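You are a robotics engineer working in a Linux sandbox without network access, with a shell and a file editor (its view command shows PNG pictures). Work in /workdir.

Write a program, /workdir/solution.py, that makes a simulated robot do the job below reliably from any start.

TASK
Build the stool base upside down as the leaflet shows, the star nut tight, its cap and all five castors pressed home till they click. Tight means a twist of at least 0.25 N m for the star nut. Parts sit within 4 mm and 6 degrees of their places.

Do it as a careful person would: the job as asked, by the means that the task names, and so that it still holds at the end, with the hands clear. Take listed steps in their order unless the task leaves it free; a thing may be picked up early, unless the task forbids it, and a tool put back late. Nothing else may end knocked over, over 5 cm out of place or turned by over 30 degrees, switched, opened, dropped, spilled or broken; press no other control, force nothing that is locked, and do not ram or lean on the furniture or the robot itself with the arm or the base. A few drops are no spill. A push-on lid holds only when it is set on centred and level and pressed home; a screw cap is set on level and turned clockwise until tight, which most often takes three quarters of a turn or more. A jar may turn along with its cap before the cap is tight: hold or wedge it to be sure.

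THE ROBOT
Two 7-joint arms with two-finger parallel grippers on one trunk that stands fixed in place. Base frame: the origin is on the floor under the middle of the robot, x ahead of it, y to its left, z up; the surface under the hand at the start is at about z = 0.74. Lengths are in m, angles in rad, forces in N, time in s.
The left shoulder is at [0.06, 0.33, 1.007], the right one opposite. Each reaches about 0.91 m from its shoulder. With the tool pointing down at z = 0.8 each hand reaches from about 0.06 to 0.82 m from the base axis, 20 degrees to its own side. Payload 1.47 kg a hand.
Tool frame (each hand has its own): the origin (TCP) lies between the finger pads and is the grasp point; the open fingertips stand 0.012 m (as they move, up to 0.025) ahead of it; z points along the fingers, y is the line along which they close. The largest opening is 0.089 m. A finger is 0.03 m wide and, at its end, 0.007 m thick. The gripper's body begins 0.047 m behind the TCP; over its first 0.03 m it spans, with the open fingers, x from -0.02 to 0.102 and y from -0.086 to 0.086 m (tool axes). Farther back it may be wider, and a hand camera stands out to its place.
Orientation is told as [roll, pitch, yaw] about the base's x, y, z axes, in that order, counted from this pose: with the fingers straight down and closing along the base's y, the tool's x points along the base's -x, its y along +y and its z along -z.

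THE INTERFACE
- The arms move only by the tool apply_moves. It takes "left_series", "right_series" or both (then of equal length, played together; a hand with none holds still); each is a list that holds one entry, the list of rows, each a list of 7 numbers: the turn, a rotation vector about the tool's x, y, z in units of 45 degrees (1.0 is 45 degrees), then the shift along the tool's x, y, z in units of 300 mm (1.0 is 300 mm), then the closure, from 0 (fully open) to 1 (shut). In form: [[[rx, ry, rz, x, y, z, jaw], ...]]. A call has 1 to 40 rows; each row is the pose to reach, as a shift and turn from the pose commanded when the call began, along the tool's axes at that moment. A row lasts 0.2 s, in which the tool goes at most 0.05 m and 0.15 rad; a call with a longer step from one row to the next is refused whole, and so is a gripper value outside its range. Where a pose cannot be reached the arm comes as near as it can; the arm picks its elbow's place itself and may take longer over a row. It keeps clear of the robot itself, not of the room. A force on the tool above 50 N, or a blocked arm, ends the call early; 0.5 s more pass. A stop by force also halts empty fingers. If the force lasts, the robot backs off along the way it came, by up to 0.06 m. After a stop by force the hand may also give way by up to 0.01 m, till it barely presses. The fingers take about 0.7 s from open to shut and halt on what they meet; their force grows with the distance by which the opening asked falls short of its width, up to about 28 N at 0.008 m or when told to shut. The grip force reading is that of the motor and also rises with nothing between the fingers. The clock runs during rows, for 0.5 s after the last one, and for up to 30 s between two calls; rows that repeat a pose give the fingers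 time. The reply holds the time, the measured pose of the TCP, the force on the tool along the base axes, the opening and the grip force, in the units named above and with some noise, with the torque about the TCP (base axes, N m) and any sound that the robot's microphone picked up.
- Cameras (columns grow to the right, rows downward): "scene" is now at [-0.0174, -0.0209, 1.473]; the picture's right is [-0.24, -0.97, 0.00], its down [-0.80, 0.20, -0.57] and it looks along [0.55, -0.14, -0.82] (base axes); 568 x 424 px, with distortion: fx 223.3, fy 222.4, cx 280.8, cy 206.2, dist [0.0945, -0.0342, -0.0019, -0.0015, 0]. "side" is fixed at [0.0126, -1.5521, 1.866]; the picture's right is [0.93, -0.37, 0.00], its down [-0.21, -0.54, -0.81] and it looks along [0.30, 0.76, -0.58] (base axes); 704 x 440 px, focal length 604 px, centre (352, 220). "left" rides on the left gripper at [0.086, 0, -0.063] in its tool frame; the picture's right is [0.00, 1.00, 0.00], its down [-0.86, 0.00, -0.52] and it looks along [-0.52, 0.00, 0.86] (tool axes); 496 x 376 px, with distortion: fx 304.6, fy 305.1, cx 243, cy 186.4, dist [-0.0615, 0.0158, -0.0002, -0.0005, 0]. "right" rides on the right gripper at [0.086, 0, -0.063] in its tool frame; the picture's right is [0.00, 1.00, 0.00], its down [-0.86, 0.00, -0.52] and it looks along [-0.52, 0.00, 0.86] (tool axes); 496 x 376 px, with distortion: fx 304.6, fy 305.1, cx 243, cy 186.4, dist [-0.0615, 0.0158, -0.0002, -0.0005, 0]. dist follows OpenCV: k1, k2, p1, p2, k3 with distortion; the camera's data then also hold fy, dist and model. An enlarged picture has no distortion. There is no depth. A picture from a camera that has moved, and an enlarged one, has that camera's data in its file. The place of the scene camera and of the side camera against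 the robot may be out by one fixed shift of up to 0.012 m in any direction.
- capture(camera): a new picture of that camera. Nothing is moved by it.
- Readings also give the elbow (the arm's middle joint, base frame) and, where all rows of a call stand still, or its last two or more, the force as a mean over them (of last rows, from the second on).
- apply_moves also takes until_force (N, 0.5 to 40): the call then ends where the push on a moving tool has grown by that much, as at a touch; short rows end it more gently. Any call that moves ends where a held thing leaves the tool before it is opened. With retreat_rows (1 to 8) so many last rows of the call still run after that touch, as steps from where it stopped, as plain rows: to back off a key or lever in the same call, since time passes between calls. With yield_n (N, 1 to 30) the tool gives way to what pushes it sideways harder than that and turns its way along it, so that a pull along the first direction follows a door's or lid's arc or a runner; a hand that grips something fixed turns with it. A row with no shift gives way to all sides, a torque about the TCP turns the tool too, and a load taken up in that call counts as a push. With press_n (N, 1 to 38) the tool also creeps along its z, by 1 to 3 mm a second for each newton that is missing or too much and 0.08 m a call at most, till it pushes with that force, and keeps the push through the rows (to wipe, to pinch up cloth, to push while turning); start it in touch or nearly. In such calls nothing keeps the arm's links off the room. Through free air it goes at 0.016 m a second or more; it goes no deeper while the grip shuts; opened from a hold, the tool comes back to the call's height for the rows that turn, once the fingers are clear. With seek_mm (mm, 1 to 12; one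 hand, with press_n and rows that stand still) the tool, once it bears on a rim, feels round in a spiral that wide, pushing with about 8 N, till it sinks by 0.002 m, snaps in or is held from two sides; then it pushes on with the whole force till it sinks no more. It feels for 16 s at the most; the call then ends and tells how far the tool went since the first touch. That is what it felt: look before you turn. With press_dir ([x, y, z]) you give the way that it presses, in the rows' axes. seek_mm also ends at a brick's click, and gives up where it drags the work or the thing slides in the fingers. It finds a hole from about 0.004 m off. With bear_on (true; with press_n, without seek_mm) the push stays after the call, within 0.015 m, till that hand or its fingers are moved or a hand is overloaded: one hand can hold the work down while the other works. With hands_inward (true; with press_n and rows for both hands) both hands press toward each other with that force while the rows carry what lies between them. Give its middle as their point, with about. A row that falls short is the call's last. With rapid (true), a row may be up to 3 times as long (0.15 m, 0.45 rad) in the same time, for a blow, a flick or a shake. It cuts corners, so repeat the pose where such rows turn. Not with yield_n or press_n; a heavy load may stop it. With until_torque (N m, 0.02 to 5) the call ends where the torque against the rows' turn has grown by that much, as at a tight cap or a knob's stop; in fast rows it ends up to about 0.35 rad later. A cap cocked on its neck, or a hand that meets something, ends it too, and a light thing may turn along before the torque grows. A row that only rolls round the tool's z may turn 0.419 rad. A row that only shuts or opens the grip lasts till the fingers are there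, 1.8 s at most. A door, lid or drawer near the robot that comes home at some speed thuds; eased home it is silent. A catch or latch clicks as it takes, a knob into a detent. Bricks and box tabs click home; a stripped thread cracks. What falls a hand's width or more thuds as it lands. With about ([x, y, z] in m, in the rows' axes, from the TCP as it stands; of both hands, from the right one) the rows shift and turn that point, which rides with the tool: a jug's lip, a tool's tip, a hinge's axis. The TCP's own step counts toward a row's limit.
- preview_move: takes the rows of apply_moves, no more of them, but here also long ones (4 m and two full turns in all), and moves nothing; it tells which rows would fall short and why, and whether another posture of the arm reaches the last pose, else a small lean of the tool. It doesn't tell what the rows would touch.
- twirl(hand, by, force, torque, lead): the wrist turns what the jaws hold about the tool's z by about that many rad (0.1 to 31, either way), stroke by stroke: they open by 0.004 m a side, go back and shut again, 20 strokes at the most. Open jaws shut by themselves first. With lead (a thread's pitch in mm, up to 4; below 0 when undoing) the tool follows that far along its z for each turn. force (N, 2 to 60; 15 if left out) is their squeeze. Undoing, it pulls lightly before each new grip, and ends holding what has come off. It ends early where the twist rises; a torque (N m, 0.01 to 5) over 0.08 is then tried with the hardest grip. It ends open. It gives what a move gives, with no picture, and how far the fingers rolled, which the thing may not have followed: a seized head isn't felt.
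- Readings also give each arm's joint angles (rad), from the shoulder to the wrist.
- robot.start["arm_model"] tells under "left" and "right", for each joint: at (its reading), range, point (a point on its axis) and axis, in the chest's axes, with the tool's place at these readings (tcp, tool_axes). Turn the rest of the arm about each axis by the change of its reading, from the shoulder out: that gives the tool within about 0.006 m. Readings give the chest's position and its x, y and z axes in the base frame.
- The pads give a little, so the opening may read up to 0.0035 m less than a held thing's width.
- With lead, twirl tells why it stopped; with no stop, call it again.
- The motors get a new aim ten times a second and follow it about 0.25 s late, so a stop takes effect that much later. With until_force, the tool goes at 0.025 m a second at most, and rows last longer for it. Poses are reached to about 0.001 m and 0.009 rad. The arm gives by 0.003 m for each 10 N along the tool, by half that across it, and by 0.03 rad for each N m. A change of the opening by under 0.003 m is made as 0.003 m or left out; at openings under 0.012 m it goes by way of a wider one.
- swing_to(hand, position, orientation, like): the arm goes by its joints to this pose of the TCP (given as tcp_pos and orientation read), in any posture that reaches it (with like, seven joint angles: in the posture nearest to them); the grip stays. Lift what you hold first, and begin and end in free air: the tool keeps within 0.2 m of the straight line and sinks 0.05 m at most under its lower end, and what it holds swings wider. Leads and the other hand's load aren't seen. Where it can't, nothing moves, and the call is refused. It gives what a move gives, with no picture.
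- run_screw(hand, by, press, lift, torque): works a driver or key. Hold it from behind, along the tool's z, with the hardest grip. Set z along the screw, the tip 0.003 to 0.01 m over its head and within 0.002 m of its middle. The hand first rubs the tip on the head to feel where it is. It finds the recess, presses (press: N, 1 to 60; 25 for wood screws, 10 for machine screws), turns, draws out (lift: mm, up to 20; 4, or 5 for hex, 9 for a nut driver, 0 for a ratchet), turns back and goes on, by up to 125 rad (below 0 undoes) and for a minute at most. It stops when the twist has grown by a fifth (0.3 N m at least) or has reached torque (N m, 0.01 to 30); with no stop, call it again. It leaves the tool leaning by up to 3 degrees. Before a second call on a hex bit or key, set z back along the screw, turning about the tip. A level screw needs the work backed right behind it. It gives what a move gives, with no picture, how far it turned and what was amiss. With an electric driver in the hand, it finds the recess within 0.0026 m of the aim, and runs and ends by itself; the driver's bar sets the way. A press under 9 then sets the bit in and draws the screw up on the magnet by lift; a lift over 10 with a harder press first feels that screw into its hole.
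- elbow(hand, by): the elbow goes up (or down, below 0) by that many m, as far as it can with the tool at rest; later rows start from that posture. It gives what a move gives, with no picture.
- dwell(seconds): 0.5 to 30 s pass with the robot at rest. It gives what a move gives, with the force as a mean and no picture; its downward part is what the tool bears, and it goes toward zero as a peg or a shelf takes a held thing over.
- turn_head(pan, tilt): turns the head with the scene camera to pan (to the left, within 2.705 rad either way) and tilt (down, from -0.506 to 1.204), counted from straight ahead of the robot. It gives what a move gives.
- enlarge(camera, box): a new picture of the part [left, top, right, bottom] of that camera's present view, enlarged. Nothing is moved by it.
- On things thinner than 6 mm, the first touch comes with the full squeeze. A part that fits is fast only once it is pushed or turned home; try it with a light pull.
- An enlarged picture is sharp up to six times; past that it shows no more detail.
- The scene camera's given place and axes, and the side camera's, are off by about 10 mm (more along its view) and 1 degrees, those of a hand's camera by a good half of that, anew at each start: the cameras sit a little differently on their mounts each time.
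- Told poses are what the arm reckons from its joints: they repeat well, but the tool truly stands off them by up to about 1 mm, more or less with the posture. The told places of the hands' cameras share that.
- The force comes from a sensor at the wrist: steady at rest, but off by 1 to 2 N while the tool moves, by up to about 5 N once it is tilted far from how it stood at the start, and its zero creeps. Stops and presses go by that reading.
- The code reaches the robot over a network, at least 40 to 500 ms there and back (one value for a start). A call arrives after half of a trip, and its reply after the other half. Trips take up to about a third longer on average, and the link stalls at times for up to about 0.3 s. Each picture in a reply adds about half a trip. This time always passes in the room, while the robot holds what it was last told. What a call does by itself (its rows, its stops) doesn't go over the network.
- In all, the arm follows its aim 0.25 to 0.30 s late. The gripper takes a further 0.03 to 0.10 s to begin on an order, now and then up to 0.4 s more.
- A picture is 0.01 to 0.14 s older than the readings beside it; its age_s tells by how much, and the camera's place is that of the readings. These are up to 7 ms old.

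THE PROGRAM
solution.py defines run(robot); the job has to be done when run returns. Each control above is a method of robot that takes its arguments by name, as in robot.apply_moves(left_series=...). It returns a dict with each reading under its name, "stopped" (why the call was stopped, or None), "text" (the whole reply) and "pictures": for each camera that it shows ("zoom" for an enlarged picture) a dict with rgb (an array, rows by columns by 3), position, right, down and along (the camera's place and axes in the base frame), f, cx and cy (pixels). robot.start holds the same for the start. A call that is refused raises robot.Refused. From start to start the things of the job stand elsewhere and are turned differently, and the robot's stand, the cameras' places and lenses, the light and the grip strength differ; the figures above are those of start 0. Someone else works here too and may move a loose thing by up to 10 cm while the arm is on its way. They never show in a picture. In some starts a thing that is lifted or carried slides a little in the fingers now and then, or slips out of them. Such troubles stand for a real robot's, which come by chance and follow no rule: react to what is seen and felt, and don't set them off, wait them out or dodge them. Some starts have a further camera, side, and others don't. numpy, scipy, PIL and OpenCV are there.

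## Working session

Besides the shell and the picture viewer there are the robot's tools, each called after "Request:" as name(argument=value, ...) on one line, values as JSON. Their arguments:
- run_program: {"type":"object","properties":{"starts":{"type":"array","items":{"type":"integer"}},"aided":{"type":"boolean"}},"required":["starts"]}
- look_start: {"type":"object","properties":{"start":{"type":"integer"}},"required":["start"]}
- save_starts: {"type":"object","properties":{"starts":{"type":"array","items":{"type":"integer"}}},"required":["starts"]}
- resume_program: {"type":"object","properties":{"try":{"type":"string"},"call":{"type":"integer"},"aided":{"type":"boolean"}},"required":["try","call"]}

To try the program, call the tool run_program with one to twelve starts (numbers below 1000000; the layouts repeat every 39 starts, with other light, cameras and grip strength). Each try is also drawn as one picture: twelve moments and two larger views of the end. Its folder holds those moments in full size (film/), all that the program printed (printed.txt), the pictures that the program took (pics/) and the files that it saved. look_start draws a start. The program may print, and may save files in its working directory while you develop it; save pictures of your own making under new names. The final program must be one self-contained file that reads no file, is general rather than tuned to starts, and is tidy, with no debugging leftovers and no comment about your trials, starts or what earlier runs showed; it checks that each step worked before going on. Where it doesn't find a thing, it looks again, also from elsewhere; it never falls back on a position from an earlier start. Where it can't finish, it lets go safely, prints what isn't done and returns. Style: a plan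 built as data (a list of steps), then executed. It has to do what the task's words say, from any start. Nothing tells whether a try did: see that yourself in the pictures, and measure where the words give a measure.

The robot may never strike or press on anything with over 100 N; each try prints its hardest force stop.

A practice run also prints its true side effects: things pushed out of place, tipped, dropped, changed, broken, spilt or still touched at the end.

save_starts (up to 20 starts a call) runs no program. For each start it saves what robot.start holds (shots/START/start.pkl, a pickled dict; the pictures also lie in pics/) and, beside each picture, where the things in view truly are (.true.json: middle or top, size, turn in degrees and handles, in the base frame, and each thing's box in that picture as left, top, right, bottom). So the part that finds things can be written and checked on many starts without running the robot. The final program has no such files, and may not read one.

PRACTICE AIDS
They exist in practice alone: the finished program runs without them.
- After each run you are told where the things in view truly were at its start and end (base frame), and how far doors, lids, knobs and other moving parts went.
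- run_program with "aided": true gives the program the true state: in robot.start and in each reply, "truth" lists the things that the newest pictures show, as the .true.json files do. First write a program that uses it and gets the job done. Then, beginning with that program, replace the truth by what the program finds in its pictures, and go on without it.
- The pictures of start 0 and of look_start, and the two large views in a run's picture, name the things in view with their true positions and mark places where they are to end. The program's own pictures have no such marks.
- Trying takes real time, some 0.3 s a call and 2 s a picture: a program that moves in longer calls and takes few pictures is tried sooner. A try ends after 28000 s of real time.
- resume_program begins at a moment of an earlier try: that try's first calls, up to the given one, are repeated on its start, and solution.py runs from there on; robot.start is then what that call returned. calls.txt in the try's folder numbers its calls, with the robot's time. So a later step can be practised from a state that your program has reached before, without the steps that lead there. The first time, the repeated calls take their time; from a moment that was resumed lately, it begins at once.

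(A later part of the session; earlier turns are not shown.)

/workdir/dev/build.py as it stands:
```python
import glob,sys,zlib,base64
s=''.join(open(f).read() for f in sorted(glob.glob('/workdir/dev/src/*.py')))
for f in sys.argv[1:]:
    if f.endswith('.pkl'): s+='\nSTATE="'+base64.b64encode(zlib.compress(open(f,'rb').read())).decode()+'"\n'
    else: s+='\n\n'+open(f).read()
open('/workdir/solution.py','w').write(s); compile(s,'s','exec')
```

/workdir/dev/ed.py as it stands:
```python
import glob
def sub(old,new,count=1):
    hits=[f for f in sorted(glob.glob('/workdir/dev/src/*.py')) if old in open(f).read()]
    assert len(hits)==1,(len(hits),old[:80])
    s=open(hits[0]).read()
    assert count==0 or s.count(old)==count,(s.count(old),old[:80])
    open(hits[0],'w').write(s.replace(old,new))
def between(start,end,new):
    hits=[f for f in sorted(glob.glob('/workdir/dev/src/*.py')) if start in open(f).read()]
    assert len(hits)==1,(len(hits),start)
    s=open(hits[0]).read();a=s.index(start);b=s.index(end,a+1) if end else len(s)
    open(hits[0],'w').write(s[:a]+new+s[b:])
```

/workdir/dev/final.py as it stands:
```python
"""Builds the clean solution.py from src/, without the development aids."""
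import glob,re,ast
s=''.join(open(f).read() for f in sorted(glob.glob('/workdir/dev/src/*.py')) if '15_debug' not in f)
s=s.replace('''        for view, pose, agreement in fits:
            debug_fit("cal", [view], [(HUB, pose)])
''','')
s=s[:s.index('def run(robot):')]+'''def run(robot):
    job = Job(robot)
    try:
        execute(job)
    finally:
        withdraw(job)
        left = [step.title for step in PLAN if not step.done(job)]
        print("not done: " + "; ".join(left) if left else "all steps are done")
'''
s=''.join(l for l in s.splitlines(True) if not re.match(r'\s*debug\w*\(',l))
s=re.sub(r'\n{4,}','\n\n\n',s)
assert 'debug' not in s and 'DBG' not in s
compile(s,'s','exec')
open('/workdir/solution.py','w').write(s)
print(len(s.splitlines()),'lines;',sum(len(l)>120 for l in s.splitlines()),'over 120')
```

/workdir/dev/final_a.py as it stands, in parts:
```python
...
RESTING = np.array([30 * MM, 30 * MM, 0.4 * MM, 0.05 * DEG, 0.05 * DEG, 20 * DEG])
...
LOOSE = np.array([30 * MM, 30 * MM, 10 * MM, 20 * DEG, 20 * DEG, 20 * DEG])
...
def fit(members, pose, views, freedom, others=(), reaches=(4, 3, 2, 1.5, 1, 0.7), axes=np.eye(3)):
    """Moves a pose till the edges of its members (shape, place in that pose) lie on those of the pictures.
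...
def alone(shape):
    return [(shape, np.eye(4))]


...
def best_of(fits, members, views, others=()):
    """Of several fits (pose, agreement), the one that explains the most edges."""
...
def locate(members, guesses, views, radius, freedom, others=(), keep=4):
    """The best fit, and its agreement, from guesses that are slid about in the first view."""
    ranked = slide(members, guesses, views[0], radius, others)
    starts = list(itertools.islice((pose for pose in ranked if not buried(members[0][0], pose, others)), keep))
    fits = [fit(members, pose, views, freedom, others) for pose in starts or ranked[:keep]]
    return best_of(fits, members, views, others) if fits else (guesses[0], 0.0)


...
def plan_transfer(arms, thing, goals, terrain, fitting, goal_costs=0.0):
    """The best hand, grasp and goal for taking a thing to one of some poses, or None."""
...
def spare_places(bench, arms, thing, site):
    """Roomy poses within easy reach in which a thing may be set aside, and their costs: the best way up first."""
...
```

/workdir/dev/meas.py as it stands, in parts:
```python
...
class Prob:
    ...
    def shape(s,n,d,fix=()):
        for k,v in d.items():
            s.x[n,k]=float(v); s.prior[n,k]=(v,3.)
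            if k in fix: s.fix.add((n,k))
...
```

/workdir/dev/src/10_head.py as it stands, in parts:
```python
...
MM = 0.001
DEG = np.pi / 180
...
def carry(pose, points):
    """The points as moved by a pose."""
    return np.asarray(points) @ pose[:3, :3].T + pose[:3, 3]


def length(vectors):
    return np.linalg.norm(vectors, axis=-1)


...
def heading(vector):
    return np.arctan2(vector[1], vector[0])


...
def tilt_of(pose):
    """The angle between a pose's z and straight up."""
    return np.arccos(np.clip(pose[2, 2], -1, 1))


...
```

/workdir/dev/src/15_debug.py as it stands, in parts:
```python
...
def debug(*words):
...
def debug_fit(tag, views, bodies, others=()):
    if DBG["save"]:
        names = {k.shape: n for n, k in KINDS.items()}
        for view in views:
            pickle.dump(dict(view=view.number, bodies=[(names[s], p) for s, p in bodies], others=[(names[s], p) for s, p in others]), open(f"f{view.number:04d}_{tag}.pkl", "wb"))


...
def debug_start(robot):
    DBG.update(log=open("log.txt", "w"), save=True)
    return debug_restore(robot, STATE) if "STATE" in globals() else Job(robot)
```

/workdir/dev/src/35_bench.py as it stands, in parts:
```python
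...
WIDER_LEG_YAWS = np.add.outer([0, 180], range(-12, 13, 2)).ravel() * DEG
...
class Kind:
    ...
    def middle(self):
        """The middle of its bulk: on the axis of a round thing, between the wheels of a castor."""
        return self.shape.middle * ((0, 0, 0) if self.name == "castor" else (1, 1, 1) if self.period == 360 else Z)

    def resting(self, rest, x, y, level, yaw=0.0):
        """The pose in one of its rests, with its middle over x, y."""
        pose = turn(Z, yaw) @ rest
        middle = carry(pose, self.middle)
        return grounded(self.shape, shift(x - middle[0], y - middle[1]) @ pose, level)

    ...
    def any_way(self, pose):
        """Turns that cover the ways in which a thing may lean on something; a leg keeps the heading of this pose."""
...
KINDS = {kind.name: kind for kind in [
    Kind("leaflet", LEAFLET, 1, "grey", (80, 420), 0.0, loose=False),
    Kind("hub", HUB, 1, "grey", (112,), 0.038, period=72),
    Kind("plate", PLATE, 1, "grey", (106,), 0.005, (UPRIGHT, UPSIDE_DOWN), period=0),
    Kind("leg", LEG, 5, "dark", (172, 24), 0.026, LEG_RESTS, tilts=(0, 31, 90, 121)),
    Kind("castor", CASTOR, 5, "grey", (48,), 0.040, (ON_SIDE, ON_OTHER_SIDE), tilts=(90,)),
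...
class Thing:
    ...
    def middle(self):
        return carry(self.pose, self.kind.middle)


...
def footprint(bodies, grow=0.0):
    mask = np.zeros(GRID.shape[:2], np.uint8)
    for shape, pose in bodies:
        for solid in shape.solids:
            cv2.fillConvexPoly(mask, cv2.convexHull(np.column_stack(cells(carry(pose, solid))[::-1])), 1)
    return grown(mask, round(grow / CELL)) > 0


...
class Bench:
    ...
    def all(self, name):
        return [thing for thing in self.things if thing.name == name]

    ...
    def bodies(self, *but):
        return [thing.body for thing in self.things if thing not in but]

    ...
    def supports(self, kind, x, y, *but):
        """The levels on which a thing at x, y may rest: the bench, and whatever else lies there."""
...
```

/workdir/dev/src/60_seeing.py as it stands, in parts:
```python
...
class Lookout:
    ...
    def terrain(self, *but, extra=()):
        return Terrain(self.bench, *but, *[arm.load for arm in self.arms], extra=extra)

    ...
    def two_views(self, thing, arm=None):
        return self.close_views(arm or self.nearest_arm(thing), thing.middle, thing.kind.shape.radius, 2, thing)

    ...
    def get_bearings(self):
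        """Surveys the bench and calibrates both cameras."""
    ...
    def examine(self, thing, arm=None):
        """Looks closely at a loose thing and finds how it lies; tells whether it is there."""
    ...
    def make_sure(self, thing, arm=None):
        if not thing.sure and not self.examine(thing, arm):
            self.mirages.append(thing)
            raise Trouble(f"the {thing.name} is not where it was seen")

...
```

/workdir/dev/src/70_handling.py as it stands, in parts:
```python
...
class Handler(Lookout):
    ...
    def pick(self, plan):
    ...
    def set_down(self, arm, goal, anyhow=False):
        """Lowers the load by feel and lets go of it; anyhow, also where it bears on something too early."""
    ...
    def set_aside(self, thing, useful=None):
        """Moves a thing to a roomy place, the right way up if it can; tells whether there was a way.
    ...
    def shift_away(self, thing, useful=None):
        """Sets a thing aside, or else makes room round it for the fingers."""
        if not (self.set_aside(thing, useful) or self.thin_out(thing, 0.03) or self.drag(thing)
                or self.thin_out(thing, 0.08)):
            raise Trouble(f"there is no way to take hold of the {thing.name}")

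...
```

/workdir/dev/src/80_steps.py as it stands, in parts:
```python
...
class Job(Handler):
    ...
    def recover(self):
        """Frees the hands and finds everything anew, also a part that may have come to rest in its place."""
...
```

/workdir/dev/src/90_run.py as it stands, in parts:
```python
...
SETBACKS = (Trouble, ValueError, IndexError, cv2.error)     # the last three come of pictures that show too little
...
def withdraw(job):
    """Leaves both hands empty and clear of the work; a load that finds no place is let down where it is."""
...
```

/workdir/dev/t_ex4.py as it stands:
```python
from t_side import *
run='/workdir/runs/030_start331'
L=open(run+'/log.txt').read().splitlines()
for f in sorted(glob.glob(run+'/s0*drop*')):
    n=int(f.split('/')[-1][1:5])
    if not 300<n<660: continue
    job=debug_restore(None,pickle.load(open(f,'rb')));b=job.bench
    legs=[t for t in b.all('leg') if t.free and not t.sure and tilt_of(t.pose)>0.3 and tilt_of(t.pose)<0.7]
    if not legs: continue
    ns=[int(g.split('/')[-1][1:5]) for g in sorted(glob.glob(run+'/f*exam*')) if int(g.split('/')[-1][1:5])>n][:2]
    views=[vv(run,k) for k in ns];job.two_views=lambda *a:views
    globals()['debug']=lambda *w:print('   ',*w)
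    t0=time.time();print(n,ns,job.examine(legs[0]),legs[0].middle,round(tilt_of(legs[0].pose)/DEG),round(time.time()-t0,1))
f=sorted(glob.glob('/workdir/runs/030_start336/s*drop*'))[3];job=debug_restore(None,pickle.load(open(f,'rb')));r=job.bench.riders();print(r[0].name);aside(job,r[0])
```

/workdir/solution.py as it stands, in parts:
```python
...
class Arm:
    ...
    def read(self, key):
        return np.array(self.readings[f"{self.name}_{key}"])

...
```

```bash
cd /workdir/dev; cat > e11.py <<'E'
from ed import *
between('    def examine(self, thing, arm=None):','    def make_sure','''    def examine(self, thing, arm=None):
        """Looks closely at a loose thing and finds how it lies; tells whether it is there."""
        kind, others = thing.kind, self.bench.bodies(thing)
        views = self.two_views(thing, arm)
        if not views:
            return False
        spot = thing.middle[:2]
        yaws = heading(thing.pose[:3, 0]) + WIDER_LEG_YAWS if kind.name == "leg" else None
        guesses = self.bench.guesses(kind, *spot, thing, yaws=yaws)
        pose, agreement = locate(alone(kind.shape), guesses, views, 0.015, RESTING, others)
        if agreement < 0.55:        # it may have rolled or tipped over
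            further, better = locate(alone(kind.shape), guesses, views, 0.04, RESTING, others)
            debug("   further", carry(further, kind.middle), round(tilt_of(further) / DEG), better, agreement)
            if better > max(agreement + 0.03, 0.5):
                pose, agreement, spot = further, better, carry(further, kind.middle)[:2]
        debug("examine", kind.name, carry(pose, kind.middle), round(tilt_of(pose) / DEG), agreement)
        propped = (footprint([(kind.shape, pose)], 0.015) & footprint(others)).any()
        if propped or kind.name != "leg" or agreement < 0.52:
            pose, agreement = self.see_lean(thing, spot, views, pose, agreement)
        debug_fit("exam", views, [(kind.shape, pose)], others)
        if agreement > 0.45:
            thing.pose, thing.sure = pose, True
        return agreement > 0.45

    def see_lean(self, thing, spot, views, pose, agreement):
        """A fit of a thing near a spot that leans, if that is clearly better than the given one of it at rest."""
        kind, members, others = thing.kind, alone(thing.kind.shape), self.bench.bodies(thing)
        fits = [fit(members, start, views, LOOSE, others) for start in (pose, thing.pose)]
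        if agreement < 0.62:
            guesses = [kind.resting(way, *spot, level) for way in kind.any_way(pose)
                       for level in self.bench.supports(kind, *spot, thing)]
            fits += [locate(members, guesses, order, 0.022, LOOSE, others, 8) for order in (views, views[::-1])]
        free, better = best_of(fits, members, views, others)
        rise = np.abs(carry(free, kind.shape.corners) - carry(pose, kind.shape.corners))[:, 2].max()
        debug("   leaning", carry(free, kind.middle), round(tilt_of(free) / DEG), better, rise)
        return (free, better) if better > agreement + 0.05 and rise > 2.5 * MM else (pose, agreement)

''')
E
python3 e11.py; timeout 570 python3 t_ex4.py | grep -v "^   \|^exam"
cat > x_right.py <<'E'
def run(robot):
    job = debug_start(robot)
    job.get_bearings()
    b = job.bench
    kind = KINDS["leg"]
    spot = np.array([0.5, 0.35])
    tilts = [38, 31, 38, 31, 36, 31]
    for k in range(16):
        if not tilts:
            break
        try:
            b.bad_grips.clear()
            leg = min(b.all("leg"), key=lambda t: length(t.middle[:2] - spot) - 1.0 * (not t.lies_well))
            job.make_sure(leg)
            print("leg", leg.middle.round(3), "tilt", round(tilt_of(leg.pose) / DEG))
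            if leg.lies_well:
                kind.tilts = (59,)
                goals, costs = next(spare_places(b, job.arms, leg, None))
                plan = plan_transfer(job.arms, leg, goals, job.terrain(leg), False, costs)
                if plan is None:
                    kind.tilts = (0,)
                    print("  no plan"); job.set_aside(leg); continue
                job.pick(plan)
                job.set_down(plan.arm, goals[plan.goal])
            else:
                kind.tilts = (0, tilts.pop(0), 90, 121)
                job.shift_away(leg)
            spot = leg.middle[:2]
            print("  let go at", round(tilt_of(leg.pose) / DEG), spot.round(3))
        except SETBACKS as trouble:
            print("  TROUBLE", trouble)
            try:
                job.recover()
            except SETBACKS as trouble:
                print("  TROUBLE2", trouble)
    job.make_sure(leg)
    print("leg", leg.middle.round(3), "tilt", round(tilt_of(leg.pose) / DEG))
    withdraw(job)
E
python3 build.py x_right.py
```

```text
328 [332, 334] True [0.498 0.382 0.755] 90 1.1
385 [389, 391] True [0.497 0.405 0.755] 90 1.1
444 [448, 450] True [0.498 0.428 0.755] 90 1.2
502 [506, 508] True [0.499 0.381 0.755] 90 1.2
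559 [563, 565] True [0.498 0.403 0.755] 90 1.2
617 [621, 623] True [0.5   0.419 0.755] 90 1.2
640 [644, 646] True [0.51  0.347 0.755] 177 0.6
nut
 aside 168 4.6 s
```

Request:
run_program(starts=[331,280])

```text
start 331: the program ran to its end; ended at 599 s after 283 calls; force stops 0; side effects: none; picture: runs/031_start331/film.png
truly, at the start (base frame, m): base hub middle [0.625, 0.022, 0.778], turned 138.0 degrees; base leg middle [0.458, 0.075, 0.759], turned 78.0 degrees; base leg middle [0.507, 0.305, 0.759], turned 167.0 degrees; base leg middle [0.511, 0.436, 0.759], turned 158.0 degrees; base leg middle [0.642, 0.279, 0.759], turned -85.0 degrees; base leg middle [0.709, 0.334, 0.759], turned 90.0 degrees; clamp plate middle [0.745, -0.158, 0.747], turned 88.0 degrees; hub washer middle [0.816, 0.313, 0.759], turned -87.0 degrees; star nut middle [0.762, -0.008, 0.747], turned 61.0 degrees; thread cap middle [0.825, 0.136, 0.746], turned -88.0 degrees; grey castor middle [0.511, -0.199, 0.764], turned -98.0 degrees; grey castor middle [0.585, -0.122, 0.764], turned 107.0 degrees; grey castor middle [0.654, -0.305, 0.779], turned -152.0 degrees; grey castor middle [0.467, -0.099, 0.764], turned 73.0 degrees; grey castor middle [0.689, -0.501, 0.764], turned -175.0 degrees; castor block middle [0.546, -0.325, 0.754], turned -90.0 degrees
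truly, at the end (base frame, m): base hub middle [0.625, 0.022, 0.778], turned 138.0 degrees; base leg middle [0.463, 0.043, 0.759], turned 79.0 degrees; base leg middle [0.502, 0.271, 0.755], turned 161.0 degrees; base leg middle [0.517, 0.445, 0.759], turned 170.0 degrees; base leg middle [0.645, 0.283, 0.759], turned -91.0 degrees; base leg middle [0.709, 0.334, 0.759], turned 90.0 degrees; clamp plate middle [0.745, -0.158, 0.747], turned 88.0 degrees; hub washer middle [0.816, 0.313, 0.759], turned -87.0 degrees; star nut middle [0.762, -0.008, 0.747], turned 61.0 degrees; thread cap middle [0.825, 0.136, 0.746], turned -88.0 degrees; grey castor middle [0.511, -0.199, 0.764], turned -98.0 degrees; grey castor middle [0.585, -0.122, 0.764], turned 107.0 degrees; grey castor middle [0.654, -0.305, 0.779], turned -152.0 degrees; grey castor middle [0.467, -0.099, 0.764], turned 73.0 degrees; grey castor middle [0.689, -0.501, 0.764], turned -175.0 degrees
leg [0.507 0.304 0.759] tilt 0
  let go at 59 [0.502 0.282]
leg [0.494 0.266 0.754] tilt 80
  let go at 38 [0.502 0.282]
leg [0.489 0.274 0.755] tilt 90
  let go at 31 [0.502 0.282]
leg [0.509 0.285 0.759] tilt 0
  let go at 59 [0.502 0.282]
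leg [0.493 0.267 0.755] tilt 90
  let go at 38 [0.502 0.282]
leg [0.49  0.263 0.755] tilt 90
  let go at 31 [0.502 0.282]
leg [0.508 0.283 0.759] tilt 0
  let go at 59 [0.502 0.282]
leg [0.482 0.247 0.771] tilt 143
  TROUBLE the leg is no longer where it was
leg [0.497 0.271 0.755] tilt 90
  let go at 31 [0.504 0.272]
leg [0.503 0.27  0.755] tilt 90

start 280: the program ran to its end; ended at 661 s after 341 calls; force stops 0; side effects: none; picture: runs/031_start280/film.png
truly, at the start (base frame, m): base hub middle [0.542, -0.097, 0.778], turned 4.0 degrees; base leg middle [0.35, 0.325, 0.759], turned 87.0 degrees; base leg middle [0.45, 0.235, 0.759], turned 89.0 degrees; base leg middle [0.549, 0.335, 0.759], turned 122.0 degrees; base leg middle [0.48, 0.094, 0.759], turned -9.0 degrees; base leg middle [0.432, 0.019, 0.759], turned -177.0 degrees; clamp plate middle [0.828, -0.391, 0.747], turned 24.0 degrees; hub washer middle [0.672, 0.136, 0.759], turned -98.0 degrees; star nut middle [0.684, 0.027, 0.747], turned -158.0 degrees; thread cap middle [0.57, 0.162, 0.746], turned -18.0 degrees; grey castor middle [0.563, -0.234, 0.764], turned -146.0 degrees; grey castor middle [0.416, -0.224, 0.764], turned -11.0 degrees; grey castor middle [0.397, -0.092, 0.764], turned -61.0 degrees; grey castor middle [0.638, -0.452, 0.764], turned 28.0 degrees; grey castor middle [0.662, -0.301, 0.764], turned 6.0 degrees; castor block middle [0.446, -0.425, 0.754], turned -90.0 degrees
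truly, at the end (base frame, m): base hub middle [0.542, -0.097, 0.778], turned 4.0 degrees; base leg middle [0.526, 0.48, 0.759], turned -178.0 degrees; base leg middle [0.45, 0.235, 0.759], turned 89.0 degrees; base leg middle [0.538, 0.318, 0.759], turned 108.0 degrees; base leg middle [0.48, 0.094, 0.759], turned -9.0 degrees; base leg middle [0.432, 0.019, 0.759], turned -177.0 degrees; clamp plate middle [0.828, -0.391, 0.747], turned 24.0 degrees; hub washer middle [0.672, 0.136, 0.759], turned -98.0 degrees; star nut middle [0.684, 0.027, 0.747], turned -158.0 degrees; thread cap middle [0.57, 0.162, 0.746], turned -18.0 degrees; grey castor middle [0.563, -0.234, 0.764], turned -146.0 degrees; grey castor middle [0.416, -0.224, 0.764], turned -11.0 degrees; grey castor middle [0.397, -0.092, 0.764], turned -61.0 degrees; grey castor middle [0.638, -0.452, 0.764], turned 28.0 degrees; grey castor middle [0.662, -0.301, 0.764], turned 6.0 degrees; castor block middle [0.446, -0.425, 0.754], turned -90.0 degrees
leg [0.349 0.325 0.759] tilt 0
  let go at 59 [0.656 0.416]
leg [0.648 0.401 0.755] tilt 90
  let go at 38 [0.526 0.472]
leg [0.526 0.482 0.759] tilt 0
  let go at 59 [0.656 0.416]
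leg [0.648 0.402 0.755] tilt 90
  let go at 31 [0.526 0.472]
leg [0.526 0.48  0.759] tilt 0
  let go at 59 [0.656 0.416]
leg [0.65  0.405 0.755] tilt 90
  let go at 38 [0.526 0.472]
leg [0.526 0.481 0.759] tilt 0
  let go at 59 [0.656 0.416]
leg [0.649 0.402 0.755] tilt 90
  let go at 31 [0.526 0.472]
leg [0.536 0.477 0.759] tilt 0
  let go at 59 [0.656 0.416]
leg [0.647 0.399 0.755] tilt 90
  let go at 36 [0.526 0.472]
leg [0.525 0.481 0.759] tilt 0
  let go at 59 [0.656 0.416]
leg [0.648 0.402 0.755] tilt 90
  let go at 31 [0.526 0.472]
leg [0.526 0.48  0.759] tilt 0
```

```bash
cd /workdir/dev; python3 final.py; python3 lint.py; awk 'length>120' ../solution.py | head; wc ../solution.py; grep -n -i "debug\|dbg\|truth\|open(" ../solution.py | head -20
```

```text
2460 lines; 0 over 120
'ft else "all steps are done")\n'
  2460  15535 124572 ../solution.py
1576:def step_into_open(bench, arms, thing):
2043:        start, whole = thing.middle, step_into_open(self.bench, self.arms, thing)
```

```bash
cd /workdir/dev; cp ../solution.py final_b.py; python3 -c "import ast;ast.parse(open('../solution.py').read())"
```

```text
(no output)
```

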